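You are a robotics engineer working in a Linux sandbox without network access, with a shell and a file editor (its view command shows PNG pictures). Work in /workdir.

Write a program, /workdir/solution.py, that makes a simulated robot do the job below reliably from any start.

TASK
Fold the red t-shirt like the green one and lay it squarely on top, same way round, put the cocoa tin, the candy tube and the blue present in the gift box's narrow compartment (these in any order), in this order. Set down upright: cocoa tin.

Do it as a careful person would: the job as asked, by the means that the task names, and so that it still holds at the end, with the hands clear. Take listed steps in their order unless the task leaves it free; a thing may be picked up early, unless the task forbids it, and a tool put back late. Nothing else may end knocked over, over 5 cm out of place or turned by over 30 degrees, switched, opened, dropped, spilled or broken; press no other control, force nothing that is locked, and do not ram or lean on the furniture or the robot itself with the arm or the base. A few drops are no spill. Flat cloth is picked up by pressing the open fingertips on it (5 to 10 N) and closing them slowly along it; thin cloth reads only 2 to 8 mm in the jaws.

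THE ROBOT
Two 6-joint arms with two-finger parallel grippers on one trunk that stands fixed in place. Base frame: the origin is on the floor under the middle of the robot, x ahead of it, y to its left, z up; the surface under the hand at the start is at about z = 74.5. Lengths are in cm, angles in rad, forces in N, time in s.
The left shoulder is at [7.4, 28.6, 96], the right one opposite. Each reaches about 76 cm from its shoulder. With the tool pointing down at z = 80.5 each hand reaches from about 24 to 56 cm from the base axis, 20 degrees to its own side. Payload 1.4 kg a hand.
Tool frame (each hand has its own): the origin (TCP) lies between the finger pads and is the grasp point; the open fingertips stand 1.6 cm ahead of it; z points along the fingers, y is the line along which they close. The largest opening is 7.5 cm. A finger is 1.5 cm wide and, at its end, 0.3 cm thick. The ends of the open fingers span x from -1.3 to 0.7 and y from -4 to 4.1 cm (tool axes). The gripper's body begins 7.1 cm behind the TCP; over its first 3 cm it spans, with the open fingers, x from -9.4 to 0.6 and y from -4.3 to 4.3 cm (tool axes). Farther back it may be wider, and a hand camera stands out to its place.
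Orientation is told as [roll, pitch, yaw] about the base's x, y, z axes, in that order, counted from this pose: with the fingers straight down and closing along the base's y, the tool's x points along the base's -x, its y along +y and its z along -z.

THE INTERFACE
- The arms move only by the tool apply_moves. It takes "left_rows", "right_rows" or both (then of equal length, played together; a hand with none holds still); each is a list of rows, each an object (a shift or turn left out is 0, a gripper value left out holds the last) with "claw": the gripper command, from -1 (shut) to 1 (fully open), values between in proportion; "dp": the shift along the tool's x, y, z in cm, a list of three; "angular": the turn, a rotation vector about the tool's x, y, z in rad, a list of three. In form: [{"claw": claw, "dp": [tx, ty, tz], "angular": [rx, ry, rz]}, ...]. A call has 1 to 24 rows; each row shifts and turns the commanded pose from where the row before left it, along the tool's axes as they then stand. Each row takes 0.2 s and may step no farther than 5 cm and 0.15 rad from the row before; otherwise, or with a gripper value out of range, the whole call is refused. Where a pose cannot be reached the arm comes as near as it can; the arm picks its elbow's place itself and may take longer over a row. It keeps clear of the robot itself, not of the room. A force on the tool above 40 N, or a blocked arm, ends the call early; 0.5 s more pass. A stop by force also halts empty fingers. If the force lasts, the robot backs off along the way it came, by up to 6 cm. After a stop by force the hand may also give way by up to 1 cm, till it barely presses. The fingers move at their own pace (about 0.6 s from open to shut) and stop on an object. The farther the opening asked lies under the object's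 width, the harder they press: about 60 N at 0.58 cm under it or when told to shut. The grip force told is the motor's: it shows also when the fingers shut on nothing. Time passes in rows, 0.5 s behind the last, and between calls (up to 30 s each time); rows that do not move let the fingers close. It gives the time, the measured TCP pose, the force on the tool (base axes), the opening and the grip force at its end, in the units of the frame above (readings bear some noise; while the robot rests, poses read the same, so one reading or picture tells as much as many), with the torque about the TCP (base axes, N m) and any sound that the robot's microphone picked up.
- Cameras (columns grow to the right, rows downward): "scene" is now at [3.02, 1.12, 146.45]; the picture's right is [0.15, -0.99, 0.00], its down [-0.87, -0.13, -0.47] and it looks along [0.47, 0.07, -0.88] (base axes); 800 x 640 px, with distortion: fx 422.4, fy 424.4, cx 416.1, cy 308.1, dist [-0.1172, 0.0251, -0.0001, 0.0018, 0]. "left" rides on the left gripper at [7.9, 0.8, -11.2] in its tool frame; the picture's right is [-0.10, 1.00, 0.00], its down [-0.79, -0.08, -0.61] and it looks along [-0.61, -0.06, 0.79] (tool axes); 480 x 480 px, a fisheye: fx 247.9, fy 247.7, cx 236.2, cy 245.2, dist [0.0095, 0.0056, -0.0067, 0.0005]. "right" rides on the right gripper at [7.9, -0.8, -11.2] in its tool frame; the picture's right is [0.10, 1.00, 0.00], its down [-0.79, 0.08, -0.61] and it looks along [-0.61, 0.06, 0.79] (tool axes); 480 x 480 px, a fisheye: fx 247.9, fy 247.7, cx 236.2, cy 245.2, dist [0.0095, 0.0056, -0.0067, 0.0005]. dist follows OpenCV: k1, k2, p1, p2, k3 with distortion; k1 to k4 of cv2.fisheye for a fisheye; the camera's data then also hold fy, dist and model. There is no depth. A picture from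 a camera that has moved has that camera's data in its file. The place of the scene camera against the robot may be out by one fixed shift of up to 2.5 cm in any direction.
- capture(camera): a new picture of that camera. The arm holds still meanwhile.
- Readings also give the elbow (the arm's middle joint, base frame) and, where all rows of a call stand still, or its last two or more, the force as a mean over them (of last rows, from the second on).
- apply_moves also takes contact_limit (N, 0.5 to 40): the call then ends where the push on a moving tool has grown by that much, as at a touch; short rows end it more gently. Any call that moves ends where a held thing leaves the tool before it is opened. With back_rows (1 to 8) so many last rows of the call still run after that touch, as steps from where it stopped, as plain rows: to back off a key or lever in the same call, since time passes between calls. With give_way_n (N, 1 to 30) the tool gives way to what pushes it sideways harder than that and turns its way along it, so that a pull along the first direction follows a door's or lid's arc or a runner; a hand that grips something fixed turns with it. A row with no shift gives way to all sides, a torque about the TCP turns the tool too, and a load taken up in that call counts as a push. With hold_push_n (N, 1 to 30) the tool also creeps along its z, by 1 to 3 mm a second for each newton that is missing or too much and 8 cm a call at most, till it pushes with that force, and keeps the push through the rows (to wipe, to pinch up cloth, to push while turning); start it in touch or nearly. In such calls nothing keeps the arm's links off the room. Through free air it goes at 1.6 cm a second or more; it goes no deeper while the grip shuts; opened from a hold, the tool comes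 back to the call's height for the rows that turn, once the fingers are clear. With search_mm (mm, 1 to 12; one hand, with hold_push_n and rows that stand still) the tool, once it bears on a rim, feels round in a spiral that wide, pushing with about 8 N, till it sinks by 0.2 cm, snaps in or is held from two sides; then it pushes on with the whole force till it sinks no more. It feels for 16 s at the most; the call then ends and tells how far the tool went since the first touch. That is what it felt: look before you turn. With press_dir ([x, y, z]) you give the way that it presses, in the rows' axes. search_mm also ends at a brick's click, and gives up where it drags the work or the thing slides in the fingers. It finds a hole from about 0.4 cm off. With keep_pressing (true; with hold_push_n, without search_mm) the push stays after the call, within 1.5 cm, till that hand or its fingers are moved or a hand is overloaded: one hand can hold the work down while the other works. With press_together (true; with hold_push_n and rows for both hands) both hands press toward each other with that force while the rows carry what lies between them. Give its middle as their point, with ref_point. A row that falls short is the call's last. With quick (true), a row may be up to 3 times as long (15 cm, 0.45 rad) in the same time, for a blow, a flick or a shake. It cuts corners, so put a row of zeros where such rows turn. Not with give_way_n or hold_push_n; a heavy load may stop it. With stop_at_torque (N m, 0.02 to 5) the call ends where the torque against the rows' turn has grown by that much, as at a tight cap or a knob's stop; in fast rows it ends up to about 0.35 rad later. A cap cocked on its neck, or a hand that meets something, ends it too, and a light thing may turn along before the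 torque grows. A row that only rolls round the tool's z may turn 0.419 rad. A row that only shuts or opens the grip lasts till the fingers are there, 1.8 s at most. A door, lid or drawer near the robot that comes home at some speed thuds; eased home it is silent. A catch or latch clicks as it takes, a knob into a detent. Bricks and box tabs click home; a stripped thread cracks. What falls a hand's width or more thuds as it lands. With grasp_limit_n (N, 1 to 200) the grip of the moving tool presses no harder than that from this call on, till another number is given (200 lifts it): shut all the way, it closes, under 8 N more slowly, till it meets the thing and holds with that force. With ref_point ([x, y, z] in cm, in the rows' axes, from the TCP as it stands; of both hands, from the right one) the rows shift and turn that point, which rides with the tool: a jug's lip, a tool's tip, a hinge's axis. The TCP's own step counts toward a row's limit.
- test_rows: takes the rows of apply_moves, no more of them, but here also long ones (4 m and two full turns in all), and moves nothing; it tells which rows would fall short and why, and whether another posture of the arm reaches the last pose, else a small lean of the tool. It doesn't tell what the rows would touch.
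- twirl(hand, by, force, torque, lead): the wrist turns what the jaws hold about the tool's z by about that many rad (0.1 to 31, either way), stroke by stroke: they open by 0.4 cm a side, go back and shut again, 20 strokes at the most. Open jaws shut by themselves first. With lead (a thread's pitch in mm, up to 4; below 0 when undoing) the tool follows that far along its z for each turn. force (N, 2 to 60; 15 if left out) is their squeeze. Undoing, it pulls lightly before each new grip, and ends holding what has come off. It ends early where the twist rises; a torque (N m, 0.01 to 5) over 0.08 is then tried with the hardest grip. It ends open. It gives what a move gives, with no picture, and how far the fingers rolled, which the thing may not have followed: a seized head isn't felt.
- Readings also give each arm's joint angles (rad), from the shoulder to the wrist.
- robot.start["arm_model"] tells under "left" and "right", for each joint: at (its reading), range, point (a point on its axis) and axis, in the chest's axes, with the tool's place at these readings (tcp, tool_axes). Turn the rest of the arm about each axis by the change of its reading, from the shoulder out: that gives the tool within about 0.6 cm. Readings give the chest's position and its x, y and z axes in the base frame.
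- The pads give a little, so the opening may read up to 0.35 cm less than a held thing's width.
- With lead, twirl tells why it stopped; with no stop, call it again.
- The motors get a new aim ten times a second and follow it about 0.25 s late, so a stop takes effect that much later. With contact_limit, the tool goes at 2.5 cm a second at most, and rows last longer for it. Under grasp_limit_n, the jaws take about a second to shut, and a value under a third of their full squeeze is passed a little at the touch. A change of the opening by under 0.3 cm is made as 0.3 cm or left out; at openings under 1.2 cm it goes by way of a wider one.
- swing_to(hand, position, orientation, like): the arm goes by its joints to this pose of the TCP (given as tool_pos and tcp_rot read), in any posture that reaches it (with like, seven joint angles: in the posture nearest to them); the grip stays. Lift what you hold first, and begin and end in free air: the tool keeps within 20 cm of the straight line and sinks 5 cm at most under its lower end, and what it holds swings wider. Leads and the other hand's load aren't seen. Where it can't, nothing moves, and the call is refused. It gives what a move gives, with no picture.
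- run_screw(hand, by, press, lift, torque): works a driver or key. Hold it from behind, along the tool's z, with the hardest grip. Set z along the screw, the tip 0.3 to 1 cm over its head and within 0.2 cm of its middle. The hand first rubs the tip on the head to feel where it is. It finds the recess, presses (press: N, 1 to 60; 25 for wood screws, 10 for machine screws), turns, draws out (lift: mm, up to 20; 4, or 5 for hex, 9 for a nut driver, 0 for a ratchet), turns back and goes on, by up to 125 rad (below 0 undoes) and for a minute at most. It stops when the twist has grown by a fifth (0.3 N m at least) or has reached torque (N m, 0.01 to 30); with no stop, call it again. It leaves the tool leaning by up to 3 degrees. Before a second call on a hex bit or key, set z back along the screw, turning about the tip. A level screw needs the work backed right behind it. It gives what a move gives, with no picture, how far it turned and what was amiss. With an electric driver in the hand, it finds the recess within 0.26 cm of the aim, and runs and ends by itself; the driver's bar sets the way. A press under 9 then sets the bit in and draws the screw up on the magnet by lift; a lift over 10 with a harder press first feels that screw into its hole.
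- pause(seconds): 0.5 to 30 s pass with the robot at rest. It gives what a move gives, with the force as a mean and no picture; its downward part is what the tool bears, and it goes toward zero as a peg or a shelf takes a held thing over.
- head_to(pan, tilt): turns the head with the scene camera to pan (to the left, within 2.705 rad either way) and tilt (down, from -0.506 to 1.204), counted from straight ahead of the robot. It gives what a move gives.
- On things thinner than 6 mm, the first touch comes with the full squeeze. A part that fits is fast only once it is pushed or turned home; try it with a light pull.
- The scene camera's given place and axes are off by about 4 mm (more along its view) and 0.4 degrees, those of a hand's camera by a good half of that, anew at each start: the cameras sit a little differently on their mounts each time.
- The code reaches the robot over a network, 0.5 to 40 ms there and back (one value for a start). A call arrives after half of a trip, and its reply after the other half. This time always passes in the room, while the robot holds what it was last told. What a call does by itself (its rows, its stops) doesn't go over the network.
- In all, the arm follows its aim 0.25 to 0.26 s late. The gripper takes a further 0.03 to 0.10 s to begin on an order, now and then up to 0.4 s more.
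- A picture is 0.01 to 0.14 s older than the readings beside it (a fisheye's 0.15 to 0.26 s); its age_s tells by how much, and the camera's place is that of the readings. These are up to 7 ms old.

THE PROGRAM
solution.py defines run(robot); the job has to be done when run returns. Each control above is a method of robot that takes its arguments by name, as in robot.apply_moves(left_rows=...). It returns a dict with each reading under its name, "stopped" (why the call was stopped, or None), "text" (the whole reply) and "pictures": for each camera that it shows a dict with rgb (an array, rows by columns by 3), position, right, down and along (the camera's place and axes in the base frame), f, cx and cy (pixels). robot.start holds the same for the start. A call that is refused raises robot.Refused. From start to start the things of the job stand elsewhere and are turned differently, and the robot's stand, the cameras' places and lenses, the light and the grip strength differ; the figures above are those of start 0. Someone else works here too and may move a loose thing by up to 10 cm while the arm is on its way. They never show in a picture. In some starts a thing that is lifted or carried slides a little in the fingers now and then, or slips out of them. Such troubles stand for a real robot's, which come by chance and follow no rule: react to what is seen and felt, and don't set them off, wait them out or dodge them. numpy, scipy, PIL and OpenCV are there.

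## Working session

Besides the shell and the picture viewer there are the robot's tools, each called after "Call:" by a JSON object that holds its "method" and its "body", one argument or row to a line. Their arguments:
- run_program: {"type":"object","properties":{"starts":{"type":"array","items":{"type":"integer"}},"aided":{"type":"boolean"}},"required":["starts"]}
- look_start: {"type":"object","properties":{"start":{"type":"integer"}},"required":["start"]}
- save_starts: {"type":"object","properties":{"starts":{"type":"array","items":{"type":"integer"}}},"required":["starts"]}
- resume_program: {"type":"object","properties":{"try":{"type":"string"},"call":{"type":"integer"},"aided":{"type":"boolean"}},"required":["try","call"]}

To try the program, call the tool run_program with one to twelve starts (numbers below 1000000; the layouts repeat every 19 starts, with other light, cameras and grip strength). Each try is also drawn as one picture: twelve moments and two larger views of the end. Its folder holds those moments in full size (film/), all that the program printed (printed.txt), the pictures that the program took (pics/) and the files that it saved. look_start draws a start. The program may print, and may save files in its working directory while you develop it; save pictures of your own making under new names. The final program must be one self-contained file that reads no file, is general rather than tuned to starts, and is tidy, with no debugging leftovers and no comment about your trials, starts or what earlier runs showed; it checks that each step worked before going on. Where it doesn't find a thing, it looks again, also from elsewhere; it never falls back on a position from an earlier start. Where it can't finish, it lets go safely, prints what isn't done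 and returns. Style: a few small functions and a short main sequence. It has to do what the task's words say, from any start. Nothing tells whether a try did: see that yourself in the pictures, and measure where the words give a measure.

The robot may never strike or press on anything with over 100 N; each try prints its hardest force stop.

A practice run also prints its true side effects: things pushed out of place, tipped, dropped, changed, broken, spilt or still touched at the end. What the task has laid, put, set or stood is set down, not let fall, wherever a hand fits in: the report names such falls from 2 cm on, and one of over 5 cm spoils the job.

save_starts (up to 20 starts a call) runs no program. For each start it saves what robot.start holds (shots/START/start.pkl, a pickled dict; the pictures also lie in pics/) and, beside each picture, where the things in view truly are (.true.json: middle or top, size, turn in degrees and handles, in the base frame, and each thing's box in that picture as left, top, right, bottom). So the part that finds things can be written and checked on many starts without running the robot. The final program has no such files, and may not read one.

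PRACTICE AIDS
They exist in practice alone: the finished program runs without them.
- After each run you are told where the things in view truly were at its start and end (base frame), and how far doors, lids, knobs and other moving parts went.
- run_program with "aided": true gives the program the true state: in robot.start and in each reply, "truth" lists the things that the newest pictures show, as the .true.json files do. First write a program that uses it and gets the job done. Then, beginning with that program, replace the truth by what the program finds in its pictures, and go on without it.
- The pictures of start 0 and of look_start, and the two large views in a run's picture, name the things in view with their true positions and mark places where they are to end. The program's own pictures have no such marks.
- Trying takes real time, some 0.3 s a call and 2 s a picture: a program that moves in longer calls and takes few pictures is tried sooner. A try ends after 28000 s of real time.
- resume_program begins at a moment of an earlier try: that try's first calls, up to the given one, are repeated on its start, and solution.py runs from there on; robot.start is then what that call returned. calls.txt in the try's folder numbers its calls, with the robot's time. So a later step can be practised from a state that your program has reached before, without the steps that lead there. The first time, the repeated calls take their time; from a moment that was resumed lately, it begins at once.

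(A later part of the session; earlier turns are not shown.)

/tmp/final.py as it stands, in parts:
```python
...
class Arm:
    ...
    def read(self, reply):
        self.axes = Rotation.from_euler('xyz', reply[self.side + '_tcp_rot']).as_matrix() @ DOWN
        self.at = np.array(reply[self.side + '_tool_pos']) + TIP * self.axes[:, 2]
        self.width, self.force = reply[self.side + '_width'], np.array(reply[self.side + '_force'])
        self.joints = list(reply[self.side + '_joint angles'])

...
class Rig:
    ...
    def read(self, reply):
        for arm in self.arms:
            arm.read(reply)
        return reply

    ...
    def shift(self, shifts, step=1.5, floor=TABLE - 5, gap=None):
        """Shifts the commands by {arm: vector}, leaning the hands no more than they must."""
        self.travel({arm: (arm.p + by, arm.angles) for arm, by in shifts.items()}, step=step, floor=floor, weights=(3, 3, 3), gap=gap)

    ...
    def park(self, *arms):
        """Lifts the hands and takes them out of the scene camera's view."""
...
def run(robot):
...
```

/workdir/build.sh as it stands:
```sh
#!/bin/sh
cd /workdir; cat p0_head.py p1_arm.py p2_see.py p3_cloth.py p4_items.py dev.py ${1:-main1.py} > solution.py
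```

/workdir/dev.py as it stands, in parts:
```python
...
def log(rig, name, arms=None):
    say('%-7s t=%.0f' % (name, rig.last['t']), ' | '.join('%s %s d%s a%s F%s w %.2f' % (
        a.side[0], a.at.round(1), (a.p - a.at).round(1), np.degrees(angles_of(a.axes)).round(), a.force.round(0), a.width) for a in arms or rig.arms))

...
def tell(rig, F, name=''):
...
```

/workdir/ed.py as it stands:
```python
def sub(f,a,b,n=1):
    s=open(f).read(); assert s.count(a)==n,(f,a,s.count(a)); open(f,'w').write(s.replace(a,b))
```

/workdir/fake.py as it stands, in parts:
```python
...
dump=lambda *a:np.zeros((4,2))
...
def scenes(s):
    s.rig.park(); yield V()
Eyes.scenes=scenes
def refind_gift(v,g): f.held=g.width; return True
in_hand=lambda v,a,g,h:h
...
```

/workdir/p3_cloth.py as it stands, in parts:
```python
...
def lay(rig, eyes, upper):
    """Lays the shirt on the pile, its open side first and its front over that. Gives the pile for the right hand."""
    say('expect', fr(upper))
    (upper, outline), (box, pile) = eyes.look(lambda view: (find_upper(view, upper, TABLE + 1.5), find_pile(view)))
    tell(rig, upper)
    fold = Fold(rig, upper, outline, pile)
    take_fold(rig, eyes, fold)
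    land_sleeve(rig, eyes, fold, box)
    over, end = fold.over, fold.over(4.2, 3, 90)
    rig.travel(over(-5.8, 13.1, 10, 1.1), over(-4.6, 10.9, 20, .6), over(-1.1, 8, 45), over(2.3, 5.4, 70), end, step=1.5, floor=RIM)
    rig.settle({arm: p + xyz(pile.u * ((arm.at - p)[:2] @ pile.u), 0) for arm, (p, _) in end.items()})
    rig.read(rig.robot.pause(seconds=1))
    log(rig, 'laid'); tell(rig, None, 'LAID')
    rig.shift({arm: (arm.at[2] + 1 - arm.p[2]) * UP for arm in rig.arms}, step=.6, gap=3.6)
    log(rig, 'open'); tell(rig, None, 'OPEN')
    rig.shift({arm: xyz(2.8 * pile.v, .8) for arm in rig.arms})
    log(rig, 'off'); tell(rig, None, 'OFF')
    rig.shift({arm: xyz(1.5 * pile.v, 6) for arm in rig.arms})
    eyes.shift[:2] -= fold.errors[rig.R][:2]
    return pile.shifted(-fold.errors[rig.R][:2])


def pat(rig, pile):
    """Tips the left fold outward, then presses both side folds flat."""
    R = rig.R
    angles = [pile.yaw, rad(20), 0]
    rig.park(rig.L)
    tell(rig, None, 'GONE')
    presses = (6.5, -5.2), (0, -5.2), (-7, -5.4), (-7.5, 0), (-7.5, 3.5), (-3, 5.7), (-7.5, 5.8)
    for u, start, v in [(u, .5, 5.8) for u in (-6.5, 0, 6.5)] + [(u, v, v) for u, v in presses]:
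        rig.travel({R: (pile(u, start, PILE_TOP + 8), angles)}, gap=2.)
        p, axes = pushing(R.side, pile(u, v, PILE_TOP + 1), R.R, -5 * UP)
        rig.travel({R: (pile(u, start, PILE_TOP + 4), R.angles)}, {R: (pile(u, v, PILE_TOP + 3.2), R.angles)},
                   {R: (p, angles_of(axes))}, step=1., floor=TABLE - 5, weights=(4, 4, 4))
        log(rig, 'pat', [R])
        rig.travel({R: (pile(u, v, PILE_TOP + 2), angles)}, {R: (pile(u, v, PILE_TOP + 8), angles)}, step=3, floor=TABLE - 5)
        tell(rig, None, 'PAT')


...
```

View /workdir/v/f.png

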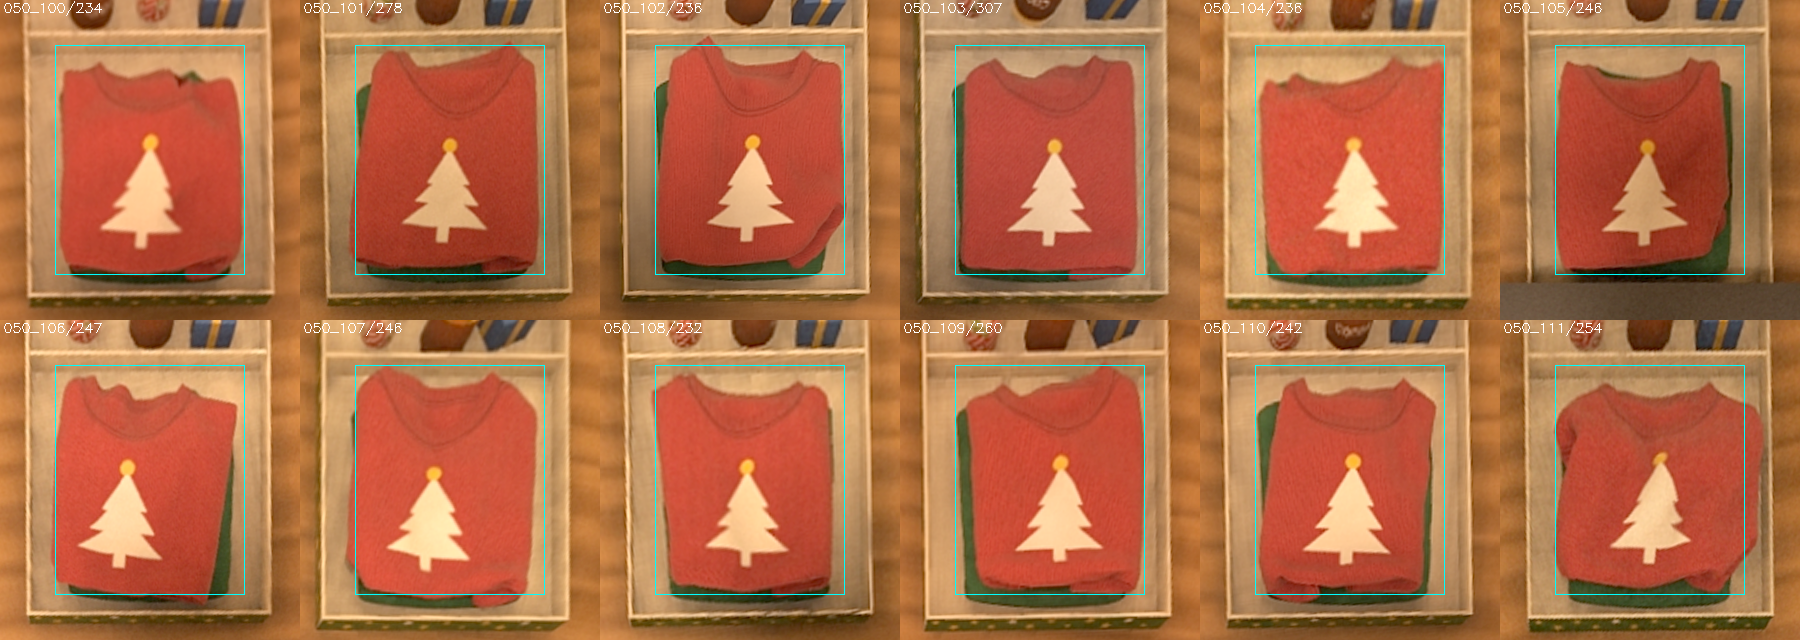

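```bash
cd /workdir
cat > reg.py <<'E'
import sys,glob,re,json,subprocess,numpy as np
rows=[];names='run st | e1 e2 | tipu tipv | MIDnl MIDfl MIDnr MIDfr hand-neck| LAID neck | final neck | Rmid Lmid Rang Lang vmin vmax'
for r in sys.argv[1:]:
  ex={int(l.split()[0]):[float(x) for x in l.split()[1:]] for l in subprocess.run(['python','ext.py','-v',r],capture_output=True,text=True).stdout.splitlines()[:-3]}
  for d in sorted(glob.glob(f'runs/{r}_*'),key=lambda d:int(d.split('start')[1])):
    n=int(d.split('start')[1]); L=open(d+'/log.txt').read().splitlines()
    def T(tag):
        l=[l for l in L if l.startswith('TRUE '+tag)][-1]
        c=np.array(json.loads(re.search(r'corners (\[\[.*?\]\])',l)[1])); o=np.array(json.loads(re.search(r'own (\[\[.*?\]\])',l)[1]))
        c=c[np.argsort((np.arctan2(c[:,1]-c[:,1].mean(),c[:,0])-np.pi/2)%(2*np.pi))]
        return c,o,np.array(re.search(r'neck \[(.*?)\]',l)[1].split(),float)
    try: m,la,e=T('MID'),T('LAID'),T('END')
    except Exception as x: continue
    ev=[float(x) for x in re.search(r'edge v (\S+)\.\.(\S+)',[l for l in L if l.startswith('near ')][-1]).groups()]
    x=ex[n]
    row=[int(r),n,*ev,*m[1][2],*m[0][:,1],m[2][1],*la[1][2],la[2][1],e[2][1],x[6],x[7],x[8],x[9],x[2],x[3]]
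    rows.append(row); print('%3d %3d'%tuple(row[:2]),' '.join('%5.1f'%v for v in row[2:]))
A=np.array(rows); np.save('reg.npy',A)
print('        e_near e_far tipu  tipv   NL    NR    FR    FL  Mneck Ltipu Ltipv Lneck neck  Rmid  Lmid  Rang  Lang  vmin  vmax')
print('       ',' '.join('%5.1f'%v for v in A[:,2:].mean(0))); print('       ',' '.join('%5.1f'%v for v in A[:,2:].std(0)))
C=np.corrcoef(A[:,2:].T)
for k,nm in ((12,'neck'),(13,'Rmid'),(14,'Lmid'),(15,'Rang'),(16,'Lang')): print('%7s'%nm,' '.join('%5.2f'%v for v in C[k]))
E
python reg.py 047 048 049
```

```text
 47  76  -5.7  -5.7   0.5   5.7   2.2  -7.8  -7.1  -3.3  -5.5   0.5   5.9  -1.2  -0.2  -8.7   7.8  -2.3  -1.5  -9.0   8.1
 47  79  -5.5  -6.4   2.0   4.7  -1.9  -8.0  -5.7  -2.4  -4.8   2.0   4.8  -0.5   0.2  -9.1   8.7  -2.5  -1.2  -9.3   8.9
 47  80  -5.4  -6.4   0.3   5.7   6.2  -4.7  -8.3  -4.4  -4.3   0.2   5.7   0.5   2.1  -7.7  10.2   0.7   7.9  -7.9  11.0
 47  82  -6.6  -6.6  -0.8   5.3   5.8  -3.2  -9.2  -5.2  -6.1  -0.9   5.4  -1.4  -0.6  -9.2   8.9  -1.4  -5.5  -9.4   9.5
 47  83  -7.3  -6.6  -0.5   5.9   6.6  -2.4  -8.2  -4.6  -3.9  -0.6   6.1  -0.8   0.2  -8.2   9.5   2.0   0.7  -8.5   9.7
 47  85  -5.9  -5.7   0.6   5.9  -1.9  -7.3  -5.6   5.9  -5.4   0.6   6.0  -0.1   0.2  -9.2   7.9   1.3   6.0  -9.4   8.8
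 47  87  -6.3  -6.3   1.2   4.3  -0.2  -8.2  -5.5  -0.5  -5.2   1.1   4.4   0.5   1.6  -8.4   9.8  -0.7   5.9  -8.7  10.2
 47  88  -6.0  -6.0  -1.4   6.0   6.6  -1.0  -7.5  -2.1  -4.8  -1.4   6.1   0.3   1.2  -7.2   9.7  -7.6   3.0  -7.9  10.1
 47  90  -6.8  -6.2  -2.9   3.8   4.3  -5.6  -8.7  -4.4  -4.1  -2.9   3.8  -1.3   1.2  -8.6  10.5  -1.2  -2.5  -8.9  10.8
 47  91  -5.9  -6.3   1.3   3.9  -2.4  -7.7  -6.4   0.9  -5.7   1.3   3.9   0.1   1.2  -7.5   8.9   7.4   3.5  -8.6   9.3
 47  92  -5.9  -6.4   3.4   2.9  -0.9  -9.0  -6.7  -2.0  -5.6   3.5   2.9   0.4   1.0  -9.8   9.1  -5.8  -0.0 -10.4   9.3
 47  93  -6.3  -6.6  -1.7   5.9   6.6  -1.9  -6.8  -3.8  -4.7  -1.8   6.0  -1.9  -1.3  -8.9   9.2  -2.6  -8.0  -9.3  10.3
 48  68  -6.5  -6.5   2.6   2.7  -4.5  -9.2  -5.0   3.4  -5.7   2.6   2.8   0.9   1.6  -9.8   9.8  -0.9  12.9 -10.0  11.1
 48  69  -6.4  -6.4   0.6   3.4   2.0  -8.0  -8.6  -3.8  -7.7   0.5   3.3  -1.2  -0.3  -9.1   8.4  -3.4  -6.9  -9.5   9.3
 48  71  -7.0  -6.7   1.8   4.1  -0.3  -6.0  -8.3  -1.1  -6.7   1.9   3.9  -1.9  -0.8  -9.0   8.9  -5.7  -2.3  -9.7   9.3
 48  76  -5.9  -6.6   1.8   6.4   0.5  -6.9  -6.0   1.2  -4.7   1.8   6.5  -0.7   0.6  -8.0   9.1  -4.5  -1.3  -8.5   9.4
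 48  79  -5.4  -6.2   0.4   6.4  -0.4  -7.5  -6.2  -0.5  -5.2   0.4   6.5  -1.3  -1.2  -8.7   7.6  -1.2  -4.8  -8.9   8.2
 48  80  -5.9  -6.3  -0.8   6.0  -2.3  -7.3  -6.0  -0.7  -5.0  -0.8   6.1   0.2   0.7  -7.9   9.3   0.4  -1.7  -8.1   9.5
 48  85  -4.9  -6.0   2.2   5.5  -2.6  -7.1  -5.0   0.4  -4.6   2.4   5.7  -0.0   1.1  -8.7   7.8  -0.8   8.4  -8.8   8.6
 48  87  -6.0  -6.4   0.7   5.1  -2.3  -7.7  -7.1   5.1  -7.3   0.6   5.2  -0.0   1.5  -8.4  10.0  -1.4   5.8  -8.6  10.8
 48  88  -6.5  -6.9   1.2   5.2   1.5  -8.3  -6.6  -3.1  -5.3   1.2   5.3  -0.2  -0.1  -9.1   9.3  -2.2  -3.2  -9.3   9.7
 48  90  -6.6  -5.9  -0.2   5.7  -0.4  -5.4  -7.1  -4.4  -5.6  -0.2   5.8  -1.2  -1.4  -8.2   8.6  -8.2   7.6  -9.1   9.2
 48  92  -5.6  -6.2   1.5   4.3  -1.7  -8.4  -6.1  -1.5  -5.2   1.5   4.4   0.6   0.8  -9.3   9.1   3.3  -3.4  -9.7   9.6
 48  93  -6.0  -7.1   0.0   7.7   8.4  -1.3  -8.9  -3.7  -4.9   0.0   7.7  -1.5  -0.4  -7.8   9.1  -2.4   2.0  -8.0   9.3
 49  68  -6.2  -5.8   0.6   3.7  -3.7  -7.9  -6.2  -2.6  -5.6   0.3   3.8   0.6   2.9  -6.0  11.9  -0.3   2.7  -6.1  12.3
 49  71  -6.3  -6.7   1.7   2.6  -1.3  -8.4  -7.9  -5.1  -8.4   1.6   2.7  -0.5   0.9  -9.8   9.1  -4.7  -2.6 -10.1   9.5
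 49  75  -6.4  -5.7   1.9   2.0  -1.0  -9.0  -9.8  -3.2  -5.6   2.0   2.4   0.3   2.0  -9.7   9.6  -2.4  -1.2  -9.9  10.0
 49  79  -5.6  -5.9   2.7   5.2   2.1  -7.5  -7.0   5.2  -6.2   2.6   5.4  -1.8  -1.1  -9.2   8.4  -3.9  -1.5  -9.5   8.6
 49  80  -5.8  -6.2   1.2   4.4  -3.6  -9.2  -5.5  -0.5  -5.4   1.2   4.5   1.1   2.3  -8.8   9.3   2.4   6.7  -9.2  10.5
 49  85  -6.0  -5.6   1.5   4.1  -2.5  -8.1  -6.6  -3.6  -5.7   1.5   4.3  -0.5   0.9  -9.0   8.8  -3.1   3.5  -9.4   9.4
 49  86  -6.9  -6.4  -0.7   5.1   4.5  -8.4  -7.2  -4.5  -5.3  -0.7   5.2   0.3   2.0  -7.5  10.3  -6.2  -1.1  -8.1  10.6
 49  87  -5.6  -5.7   2.4   3.5  -2.9  -8.4  -7.8  -0.6  -6.7   2.4   3.6  -0.3   1.5  -8.6  10.1  -6.0   2.3  -9.2  10.3
 49  88  -6.7  -6.8  -0.5   5.1   1.9  -8.0  -6.9  -0.8  -6.0  -0.5   5.1  -1.6  -0.8  -8.7   9.4  -4.9  -3.3  -9.3   9.9
 49  90  -7.1  -6.8   1.6   3.7  -0.3  -7.8  -7.3  -4.9  -6.9   1.6   3.8  -0.3   0.3  -9.6   9.7  -4.4  -3.1 -10.1  10.0
 49  91  -6.9  -7.0   1.6   3.3  -1.6  -8.5  -8.5  -1.5  -6.7   1.6   3.4  -1.6   0.4  -8.6  10.3  -6.6   2.0  -9.2  10.7
 49  93  -5.8  -6.5  -1.4   5.0  -1.1  -7.9  -6.0  -1.2  -6.1  -1.4   5.0  -0.8  -0.8  -9.6   8.3   0.6  -1.5  -9.7   8.5
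        e_near e_far tipu  tipv   NL    NR    FR    FL  Mneck Ltipu Ltipv Lneck neck  Rmid  Lmid  Rang  Lang  vmin  vmax
         -6.2  -6.3   0.7   4.7   0.5  -6.9  -7.0  -1.6  -5.6   0.7   4.8  -0.5   0.5  -8.7   9.2  -2.2   0.7  -9.0   9.7
          0.5   0.4   1.4   1.2   3.4   2.2   1.2   2.9   1.0   1.4   1.2   0.9   1.1   0.8   0.9   3.2   4.7   0.8   0.9
   neck  0.11  0.28  0.21 -0.43 -0.31 -0.32  0.11  0.04  0.10  0.20 -0.41  0.83  1.00  0.33  0.64  0.24  0.50  0.37  0.66
   Rmid  0.04  0.12 -0.36  0.40  0.23  0.35  0.01 -0.08  0.37 -0.38  0.40  0.15  0.33  1.00  0.47  0.08  0.22  0.96  0.40
   Lmid -0.41 -0.13 -0.13 -0.34  0.04  0.00 -0.23 -0.20  0.03 -0.15 -0.34  0.34  0.64  0.47  1.00 -0.09  0.17  0.46  0.94
   Rang  0.29  0.09 -0.08  0.07 -0.17 -0.07  0.32  0.23  0.31 -0.09  0.08  0.37  0.24  0.08 -0.09  1.00  0.16  0.16 -0.01
   Lang  0.23  0.28  0.28 -0.03 -0.35 -0.11  0.37  0.40  0.17  0.28 -0.02  0.55  0.50  0.22  0.17  0.16  1.00  0.22  0.28
```

```bash
cd /workdir; cat main5.py build.sh tl.py; python - <<'E'
from ed import sub
sub('p3_cloth.py',"    log(rig, 'laid'); tell(rig, None, 'LAID')\n","    dump(rig, 'LAID', dict(pile=(pile.o, pile.yaw), box=(box.o, box.yaw), shift=eyes.shift.copy(), casts=eyes.casts, errors=list(fold.errors.values()), tilt=fold.tilt), 'scene', 'left', 'right')\n")
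sub('p3_cloth.py',"    rig.park(rig.L)\n    tell(rig, None, 'GONE')\n","    rig.park()\n    dump(rig, 'GONE', {}, 'scene')\n")
E
./build.sh main5.py; python fake.py 3 | tail -3
```

```text
# ---------------------------------------------------------------- the job

def retried(step, rig, eyes, *facts):
    """Runs a step of the folding; after trouble it lets go and begins that step anew, with a fresh look."""
    for _ in range(2):
        try:
            return step(rig, eyes, *facts)
        except Trouble as trouble:
            log(rig, 'RETRY'); say(trouble)
            rig.let_go()
    return step(rig, eyes, *facts)


def run(robot):
    rig = Rig(robot)
    eyes = Eyes(rig)
    G = true_frame(robot.start, 'folded green'); say('true', fr(shirt_frame(robot.start)), fr(true_frame(robot.start, 'flat gift')), fr(G))
    undone = ['the red t-shirt', 'the gifts']
    try:
        eyes.look(lambda view: survey(eyes, view))
        upper = retried(half_fold, rig, eyes)
        upper = retried(side_fold, rig, eyes, upper)
        pile = retried(lay, rig, eyes, upper)
        pat(rig, pile)
        off, box = eyes.look(lambda view: (check_shirt(view, pile), find_box(view, pile.shifted(4.9 * pile.u))))
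        rig.read(robot.pause(seconds=.5)); tell(rig, None, 'END')
        undone = [f'the red t-shirt (an edge is {off:.1f} cm off)'] * int(off > 2.5) + ['the gifts']
    except (Trouble, robot.Refused) as trouble:
        log(rig, 'TROUBLE'); say(trouble)
        print('Stopped:', trouble)
        rig.let_go()
    print('Not done: ' + ', '.join(undone) if undone else 'Done.')
#!/bin/sh
cd /workdir; cat p0_head.py p1_arm.py p2_see.py p3_cloth.py p4_items.py dev.py ${1:-main1.py} > solution.py
import numpy as np, cv2, json
def load(path):
    d=json.load(open(path.replace('.png','.json')))
    d={k:(np.array(v) if isinstance(v,list) else v) for k,v in d.items()}
    d['rgb']=cv2.imread(path)[:,:,::-1].copy()
    return d
def project(c,P):
    P=np.asarray(P,float); d=P-c['position']
    x,y,z=d@c['right'],d@c['down'],d@c['along']
    k=c['dist']
    if c['model']=='fisheye':
        r=np.hypot(x,y)+1e-9; t=np.arctan2(r,z); t2=t*t
        s=t*(1+t2*(k[0]+t2*(k[1]+t2*(k[2]+t2*k[3]))))/r
        u,v=x*s,y*s
    else:
        x,y=x/z,y/z; r2=x*x+y*y; s=1+r2*(k[0]+r2*(k[1]+r2*k[4]))
        u=x*s+2*k[2]*x*y+k[3]*(r2+2*x*x); v=y*s+k[2]*(r2+2*y*y)+2*k[3]*x*y
    return np.stack([u*c['f']+c['cx'],v*c['fy']+c['cy']],-1)
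def ortho(c,z=74.7,xr=(10,90),yr=(-55,75),s=8,grid=True):
    X,Y=np.meshgrid(np.arange(xr[1],xr[0],-1/s),np.arange(yr[1],yr[0],-1/s),indexing='ij')
    uv=project(c,np.stack([X,Y,X*0+z],-1)).astype(np.float32)
    im=cv2.remap(c['rgb'],uv[...,0],uv[...,1],cv2.INTER_CUBIC)[:,:,::-1].copy()
    if grid:
        for x in range(int(np.ceil(xr[0]/10)*10),int(xr[1]),10):
            cv2.putText(im,str(x),(0,int((xr[1]-x)*s)),0,0.4,(255,255,255),1)
            for y in range(int(np.ceil(yr[0]/10)*10),int(yr[1]),10):
                cv2.drawMarker(im,(int((yr[1]-y)*s),int((xr[1]-x)*s)),(255,255,255),cv2.MARKER_CROSS,5)
        for y in range(int(np.ceil(yr[0]/10)*10),int(yr[1]),10):
            cv2.putText(im,str(y),(int((yr[1]-y)*s),10),0,0.4,(255,255,255),1)
    return im
Not done: the gifts
3
   t=150
```

Call:
{"method": "run_program", "body": {
  "starts": [30,35,33,28,47,49,54,52,45,43,42,41],
  "aided": true
}}

```text
start 30: the program ran to its end; ended at 250 s after 170 calls; force stops 0; side effects: none; picture: runs/051_start30/film.png
truly, at the start (base frame, cm): red t-shirt middle [47.8, 33.8, 74.7], its own corners (two of the hem, then the upper outer ends) [[23.4, 19.2, 74.7], [26.1, 52.3, 74.7], [61.3, 58.0, 74.8], [57.2, 7.8, 74.8]], the middle of its top edge [68.0, 32.2, 74.7], 100% lying open; cocoa tin middle [25.0, -34.4, 77.5], turned 103.0 degrees; gift box's narrow compartment top [56.3, -12.6, 74.9], turned -97.0 degrees; candy tube middle [32.9, -34.2, 78.2], turned -83.0 degrees; blue present middle [53.6, -36.7, 76.3], turned -22.0 degrees; folded green t-shirt middle [38.3, -10.5, 75.9], turned -97.0 degrees; flat gift box middle [43.2, -11.0, 76.0], turned -97.0 degrees
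truly, at the end (base frame, cm): red t-shirt middle [37.4, -8.3, 78.3], its own corners (two of the hem, then the upper outer ends) [[41.2, -2.9, 79.2], [43.0, -11.0, 78.2], [39.5, -6.5, 77.1], [44.1, -9.5, 77.1]], the middle of its top edge [47.0, -8.3, 77.1], 26% lying open; cocoa tin middle [25.0, -34.4, 77.5], turned 103.0 degrees; gift box's narrow compartment top [56.3, -12.6, 74.9], turned -97.0 degrees; candy tube middle [32.9, -34.2, 78.2], turned -83.0 degrees; blue present middle [53.6, -36.7, 76.3], turned -22.0 degrees; folded green t-shirt middle [38.3, -10.5, 75.9], turned -97.0 degrees; flat gift box middle [43.2, -11.0, 76.0], turned -97.0 degrees
Not done: the red t-shirt (an edge is 2.5 cm off), the gifts

start 35: the program ran to its end; ended at 218 s after 145 calls; force stops 0; side effects: none; picture: runs/051_start35/film.png
truly, at the start (base frame, cm): red t-shirt middle [53.6, 21.2, 74.7], its own corners (two of the hem, then the upper outer ends) [[32.2, 2.3, 74.7], [28.9, 35.4, 74.7], [62.5, 47.4, 74.8], [67.5, -2.8, 74.8]], the middle of its top edge [73.8, 23.2, 74.7], 100% lying open; cocoa tin middle [33.8, -44.0, 77.5], turned 58.0 degrees; gift box's narrow compartment top [65.6, -24.5, 74.9], turned -104.0 degrees; candy tube middle [56.2, -45.7, 78.2], turned -141.0 degrees; blue present middle [43.4, -45.0, 76.3], turned -163.0 degrees; folded green t-shirt middle [47.9, -20.2, 75.9], turned -104.0 degrees; flat gift box middle [52.7, -21.4, 76.0], turned -104.0 degrees
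truly, at the end (base frame, cm): red t-shirt middle [47.6, -20.0, 78.2], its own corners (two of the hem, then the upper outer ends) [[56.8, -18.5, 77.6], [57.5, -24.1, 77.3], [51.3, -20.2, 77.1], [47.0, -23.5, 77.8]], the middle of its top edge [57.9, -21.3, 78.8], 25% lying open; cocoa tin middle [33.8, -44.0, 77.5], turned 58.0 degrees; gift box's narrow compartment top [65.6, -24.5, 74.9], turned -104.0 degrees; candy tube middle [56.2, -45.7, 78.2], turned -141.0 degrees; blue present middle [43.4, -45.0, 76.3], turned -163.0 degrees; folded green t-shirt middle [47.9, -20.2, 75.9], turned -104.0 degrees
Not done: the gifts

start 33: the program ran to its end; ended at 231 s after 153 calls; force stops 0; side effects: none; picture: runs/051_start33/film.png
truly, at the start (base frame, cm): red t-shirt middle [54.1, 32.3, 74.7], its own corners (two of the hem, then the upper outer ends) [[30.1, 16.9, 74.7], [31.9, 50.1, 74.7], [66.9, 56.8, 74.8], [64.2, 6.4, 74.8]], the middle of its top edge [74.4, 31.2, 74.7], 100% lying open; cocoa tin middle [53.6, -35.0, 77.5], turned 94.0 degrees; gift box's narrow compartment top [68.0, -10.5, 74.9], turned -83.0 degrees; candy tube middle [29.4, -20.3, 78.2], turned 56.0 degrees; blue present middle [31.1, -31.9, 76.3], turned -124.0 degrees; folded green t-shirt middle [50.0, -12.7, 75.9], turned -84.0 degrees; flat gift box middle [54.9, -12.1, 76.0], turned -83.0 degrees
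truly, at the end (base frame, cm): red t-shirt middle [48.6, -11.6, 78.2], its own corners (two of the hem, then the upper outer ends) [[56.2, -5.1, 78.5], [58.0, -15.0, 77.1], [51.4, -10.4, 77.1], [55.0, -15.4, 77.6]], the middle of its top edge [58.9, -9.4, 77.2], 27% lying open; cocoa tin middle [53.6, -35.0, 77.5], turned 94.0 degrees; gift box's narrow compartment top [68.0, -10.5, 74.9], turned -83.0 degrees; candy tube middle [29.4, -20.3, 78.2], turned 56.0 degrees; blue present middle [31.1, -31.9, 76.3], turned -124.0 degrees
Not done: the gifts

start 28: the program ran to its end; ended at 219 s after 146 calls; force stops 0; side effects: none; picture: runs/051_start28/film.png
truly, at the start (base frame, cm): red t-shirt middle [52.1, 31.6, 74.7], its own corners (two of the hem, then the upper outer ends) [[31.5, 11.9, 74.7], [26.9, 44.9, 74.7], [60.0, 58.1, 74.8], [66.9, 8.2, 74.8]], the middle of its top edge [72.2, 34.4, 74.7], 100% lying open; cocoa tin middle [33.7, -32.9, 77.5], turned -52.0 degrees; gift box's narrow compartment top [64.0, -11.3, 74.9], turned -95.0 degrees; candy tube middle [54.4, -32.6, 78.2], turned 80.0 degrees; blue present middle [47.0, -31.7, 76.3], turned 43.0 degrees; folded green t-shirt middle [45.9, -9.7, 75.9], turned -96.0 degrees; flat gift box middle [50.8, -10.1, 76.0], turned -95.0 degrees
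truly, at the end (base frame, cm): red t-shirt middle [44.9, -9.8, 78.3], its own corners (two of the hem, then the upper outer ends) [[53.6, -6.0, 78.4], [53.4, -13.4, 77.8], [47.8, -4.6, 77.1], [47.8, -13.2, 77.9]], the middle of its top edge [55.3, -9.8, 77.3], 24% lying open; cocoa tin middle [33.7, -32.9, 77.5], turned -52.0 degrees; gift box's narrow compartment top [64.0, -11.3, 74.9], turned -95.0 degrees; candy tube middle [54.4, -32.6, 78.2], turned 80.0 degrees; blue present middle [47.0, -31.7, 76.3], turned 43.0 degrees
Not done: the gifts

start 47: the program ran to its end; ended at 209 s after 143 calls; force stops 0; side effects: none; picture: runs/051_start47/film.png
truly, at the start (base frame, cm): red t-shirt middle [52.1, 31.6, 74.7], its own corners (two of the hem, then the upper outer ends) [[31.5, 11.9, 74.7], [26.9, 44.9, 74.7], [60.0, 58.1, 74.8], [66.9, 8.2, 74.8]], the middle of its top edge [72.2, 34.4, 74.7], 100% lying open; cocoa tin middle [33.7, -32.9, 77.5], turned -52.0 degrees; gift box's narrow compartment top [64.0, -11.3, 74.9], turned -95.0 degrees; candy tube middle [54.4, -32.6, 78.2], turned 80.0 degrees; blue present middle [47.0, -31.7, 76.3], turned 43.0 degrees; folded green t-shirt middle [45.9, -9.7, 75.9], turned -96.0 degrees; flat gift box middle [50.8, -10.1, 76.0], turned -95.0 degrees
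truly, at the end (base frame, cm): red t-shirt middle [45.0, -8.5, 78.3], its own corners (two of the hem, then the upper outer ends) [[56.2, -5.2, 78.6], [48.2, -10.6, 77.6], [48.2, -4.6, 77.1], [48.1, -11.3, 77.9]], the middle of its top edge [55.3, -9.8, 77.1], 25% lying open; cocoa tin middle [33.7, -32.9, 77.5], turned -52.0 degrees; gift box's narrow compartment top [64.0, -11.3, 74.9], turned -95.0 degrees; candy tube middle [54.4, -32.6, 78.2], turned 80.0 degrees; blue present middle [47.0, -31.7, 76.3], turned 43.0 degrees
Not done: the gifts

start 49: the program ran to its end; ended at 234 s after 151 calls; force stops 0; side effects: none; picture: runs/051_start49/film.png
truly, at the start (base frame, cm): red t-shirt middle [47.8, 33.8, 74.7], its own corners (two of the hem, then the upper outer ends) [[23.4, 19.2, 74.7], [26.1, 52.3, 74.7], [61.3, 58.0, 74.8], [57.2, 7.8, 74.8]], the middle of its top edge [68.0, 32.2, 74.7], 100% lying open; cocoa tin middle [25.0, -34.4, 77.5], turned 103.0 degrees; gift box's narrow compartment top [56.3, -12.6, 74.9], turned -97.0 degrees; candy tube middle [32.9, -34.2, 78.2], turned -83.0 degrees; blue present middle [53.6, -36.7, 76.3], turned -22.0 degrees; folded green t-shirt middle [38.3, -10.5, 75.9], turned -97.0 degrees; flat gift box middle [43.2, -11.0, 76.0], turned -97.0 degrees
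truly, at the end (base frame, cm): red t-shirt middle [37.0, -9.7, 78.4], its own corners (two of the hem, then the upper outer ends) [[43.9, -10.7, 78.0], [47.3, -12.9, 77.4], [40.4, -6.0, 77.1], [40.6, -11.1, 78.2]], the middle of its top edge [46.6, -11.7, 77.9], 24% lying open; cocoa tin middle [25.0, -34.4, 77.5], turned 103.0 degrees; gift box's narrow compartment top [56.3, -12.6, 74.9], turned -97.0 degrees; candy tube middle [32.9, -34.2, 78.2], turned -83.0 degrees; blue present middle [53.6, -36.7, 76.3], turned -22.0 degrees; folded green t-shirt middle [38.3, -10.5, 75.9], turned -97.0 degrees; flat gift box middle [43.2, -11.0, 76.0], turned -97.0 degrees
Not done: the gifts

start 54: the program ran to its end; ended at 223 s after 150 calls; force stops 0; side effects: none; picture: runs/051_start54/film.png
truly, at the start (base frame, cm): red t-shirt middle [53.6, 21.2, 74.7], its own corners (two of the hem, then the upper outer ends) [[32.2, 2.3, 74.7], [28.9, 35.4, 74.7], [62.5, 47.4, 74.8], [67.5, -2.8, 74.8]], the middle of its top edge [73.8, 23.2, 74.7], 100% lying open; cocoa tin middle [33.8, -44.0, 77.5], turned 58.0 degrees; gift box's narrow compartment top [65.6, -24.5, 74.9], turned -104.0 degrees; candy tube middle [56.2, -45.7, 78.2], turned -141.0 degrees; blue present middle [43.4, -45.0, 76.3], turned -163.0 degrees; folded green t-shirt middle [47.9, -20.2, 75.9], turned -104.0 degrees; flat gift box middle [52.7, -21.4, 76.0], turned -104.0 degrees
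truly, at the end (base frame, cm): red t-shirt middle [47.4, -20.0, 78.3], its own corners (two of the hem, then the upper outer ends) [[56.5, -22.5, 77.9], [54.4, -24.6, 77.9], [48.8, -16.1, 77.1], [44.1, -20.9, 77.5]], the middle of its top edge [57.4, -23.4, 78.4], 25% lying open; cocoa tin middle [33.8, -44.0, 77.5], turned 58.0 degrees; gift box's narrow compartment top [65.6, -24.5, 74.9], turned -104.0 degrees; candy tube middle [56.2, -45.7, 78.2], turned -141.0 degrees; blue present middle [43.4, -45.0, 76.3], turned -163.0 degrees; folded green t-shirt middle [47.9, -20.2, 75.9], turned -104.0 degrees
Not done: the gifts

start 52: the program ran to its end; ended at 218 s after 143 calls; force stops 0; side effects: none; picture: runs/051_start52/film.png
truly, at the start (base frame, cm): red t-shirt middle [54.1, 32.3, 74.7], its own corners (two of the hem, then the upper outer ends) [[30.1, 16.9, 74.7], [31.9, 50.1, 74.7], [66.9, 56.8, 74.8], [64.2, 6.4, 74.8]], the middle of its top edge [74.4, 31.2, 74.7], 100% lying open; cocoa tin middle [53.6, -35.0, 77.5], turned 94.0 degrees; gift box's narrow compartment top [68.0, -10.5, 74.9], turned -83.0 degrees; candy tube middle [29.4, -20.3, 78.2], turned 56.0 degrees; blue present middle [31.1, -31.9, 76.3], turned -124.0 degrees; folded green t-shirt middle [50.0, -12.7, 75.9], turned -84.0 degrees; flat gift box middle [54.9, -12.1, 76.0], turned -83.0 degrees
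truly, at the end (base frame, cm): red t-shirt middle [47.8, -12.5, 78.3], its own corners (two of the hem, then the upper outer ends) [[51.7, -9.5, 79.4], [53.3, -13.0, 77.9], [50.2, -8.5, 77.1], [49.9, -15.7, 77.9]], the middle of its top edge [58.2, -12.0, 77.1], 25% lying open; cocoa tin middle [53.6, -35.0, 77.5], turned 94.0 degrees; gift box's narrow compartment top [68.0, -10.5, 74.9], turned -83.0 degrees; candy tube middle [29.4, -20.3, 78.2], turned 56.0 degrees; blue present middle [31.1, -31.9, 76.3], turned -124.0 degrees
Not done: the gifts

start 45: the program ran to its end; ended at 224 s after 144 calls; force stops 0; side effects: none; picture: runs/051_start45/film.png
truly, at the start (base frame, cm): red t-shirt middle [47.9, 31.0, 74.7], its own corners (two of the hem, then the upper outer ends) [[22.7, 17.7, 74.7], [27.2, 50.7, 74.7], [62.7, 54.5, 74.8], [55.9, 4.5, 74.8]], the middle of its top edge [68.0, 28.3, 74.7], 100% lying open; cocoa tin middle [24.0, -39.3, 77.5], turned 88.0 degrees; gift box's narrow compartment top [54.0, -17.9, 74.9], turned -87.0 degrees; candy tube middle [39.7, -40.9, 78.2], turned 132.0 degrees; blue present middle [48.9, -38.9, 76.3], turned -140.0 degrees; folded green t-shirt middle [35.8, -19.1, 75.9], turned -87.0 degrees; flat gift box middle [40.7, -18.7, 76.0], turned -87.0 degrees
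truly, at the end (base frame, cm): red t-shirt middle [35.7, -18.9, 78.2], its own corners (two of the hem, then the upper outer ends) [[44.8, -13.8, 78.3], [46.5, -19.8, 77.1], [35.6, -12.5, 77.1], [37.1, -21.0, 78.1]], the middle of its top edge [46.6, -18.8, 78.7], 25% lying open; cocoa tin middle [24.0, -39.3, 77.5], turned 88.0 degrees; gift box's narrow compartment top [54.0, -17.9, 74.9], turned -87.0 degrees; candy tube middle [39.7, -40.9, 78.2], turned 132.0 degrees; blue present middle [48.9, -38.9, 76.3], turned -140.0 degrees; folded green t-shirt middle [35.9, -19.1, 75.9], turned -87.0 degrees; flat gift box middle [40.7, -18.7, 76.0], turned -87.0 degrees
Not done: the gifts

start 43: the program ran to its end; ended at 229 s after 149 calls; force stops 0; side effects: none; picture: runs/051_start43/film.png
truly, at the start (base frame, cm): red t-shirt middle [49.6, 28.3, 74.7], its own corners (two of the hem, then the upper outer ends) [[28.8, 8.8, 74.7], [24.5, 41.8, 74.7], [57.8, 54.8, 74.8], [64.2, 4.7, 74.8]], the middle of its top edge [69.7, 30.9, 74.7], 100% lying open; cocoa tin middle [51.7, -40.6, 77.5], turned -66.0 degrees; gift box's narrow compartment top [59.5, -18.3, 74.9], turned -100.0 degrees; candy tube middle [22.4, -26.8, 78.2], turned 59.0 degrees; blue present middle [42.7, -37.9, 76.3], turned -86.0 degrees; folded green t-shirt middle [41.6, -15.0, 75.9], turned -101.0 degrees; flat gift box middle [46.5, -15.9, 76.0], turned -100.0 degrees
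truly, at the end (base frame, cm): red t-shirt middle [40.5, -14.1, 78.3], its own corners (two of the hem, then the upper outer ends) [[50.8, -11.8, 77.7], [50.6, -18.3, 77.4], [43.0, -10.8, 77.1], [41.8, -16.3, 77.6]], the middle of its top edge [50.8, -16.0, 78.7], 25% lying open; cocoa tin middle [51.7, -40.6, 77.5], turned -66.0 degrees; gift box's narrow compartment top [59.5, -18.3, 74.9], turned -100.0 degrees; candy tube middle [22.4, -26.8, 78.2], turned 59.0 degrees; blue present middle [42.7, -37.9, 76.3], turned -86.0 degrees; folded green t-shirt middle [41.7, -15.0, 75.9], turned -101.0 degrees; flat gift box middle [46.5, -15.9, 76.0], turned -100.0 degrees
Not done: the gifts

start 42: the program ran to its end; ended at 219 s after 145 calls; force stops 0; side effects: none; picture: runs/051_start42/film.png
truly, at the start (base frame, cm): red t-shirt middle [50.6, 29.2, 74.7], its own corners (two of the hem, then the upper outer ends) [[24.0, 18.9, 74.7], [32.3, 51.1, 74.7], [68.0, 50.8, 74.8], [55.4, 2.0, 74.8]], the middle of its top edge [70.2, 24.2, 74.7], 100% lying open; cocoa tin middle [32.0, -35.2, 77.5], turned -40.0 degrees; gift box's narrow compartment top [57.0, -12.5, 74.9], turned -83.0 degrees; candy tube middle [55.7, -35.7, 78.2], turned 23.0 degrees; blue present middle [40.7, -33.5, 76.3], turned 26.0 degrees; folded green t-shirt middle [39.0, -14.7, 75.9], turned -84.0 degrees; flat gift box middle [43.9, -14.0, 76.0], turned -83.0 degrees
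truly, at the end (base frame, cm): red t-shirt middle [37.6, -13.3, 78.3], its own corners (two of the hem, then the upper outer ends) [[46.4, -9.3, 77.9], [48.0, -13.9, 77.2], [38.9, -9.7, 77.1], [40.6, -13.5, 78.1]], the middle of its top edge [48.0, -11.6, 77.9], 26% lying open; cocoa tin middle [32.0, -35.2, 77.5], turned -40.0 degrees; gift box's narrow compartment top [57.0, -12.5, 74.9], turned -83.0 degrees; candy tube middle [55.7, -35.7, 78.2], turned 23.0 degrees; blue present middle [40.7, -33.5, 76.3], turned 26.0 degrees; folded green t-shirt middle [39.0, -14.6, 75.9], turned -84.0 degrees; flat gift box middle [43.9, -14.0, 76.0], turned -83.0 degrees
Not done: the gifts

start 41: the program ran to its end; ended at 204 s after 141 calls; force stops 0; side effects: none; picture: runs/051_start41/film.png
truly, at the start (base frame, cm): red t-shirt middle [54.9, 36.4, 74.7], its own corners (two of the hem, then the upper outer ends) [[33.8, 17.2, 74.7], [30.0, 50.3, 74.7], [63.5, 62.7, 74.8], [69.2, 12.6, 74.8]], the middle of its top edge [75.1, 38.7, 74.7], 100% lying open; cocoa tin middle [51.3, -30.1, 77.5], turned 14.0 degrees; gift box's narrow compartment top [59.5, -9.4, 74.9], turned -91.0 degrees; candy tube middle [27.5, -27.6, 78.2], turned -157.0 degrees; blue present middle [37.7, -34.1, 76.3], turned -26.0 degrees; folded green t-shirt middle [41.4, -9.1, 75.9], turned -91.0 degrees; flat gift box middle [46.3, -9.2, 76.0], turned -91.0 degrees
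truly, at the end (base frame, cm): red t-shirt middle [40.2, -9.1, 78.2], its own corners (two of the hem, then the upper outer ends) [[46.7, -8.1, 77.4], [50.5, -11.3, 77.8], [42.1, -4.3, 77.0], [41.8, -13.2, 77.9]], the middle of its top edge [50.5, -9.5, 78.0], 26% lying open; cocoa tin middle [51.3, -30.1, 77.5], turned 14.0 degrees; gift box's narrow compartment top [59.5, -9.4, 74.9], turned -91.0 degrees; candy tube middle [27.5, -27.6, 78.2], turned -157.0 degrees; blue present middle [37.7, -34.1, 76.3], turned -26.0 degrees; folded green t-shirt middle [41.4, -9.1, 75.9], turned -91.0 degrees
Not done: the gifts
```

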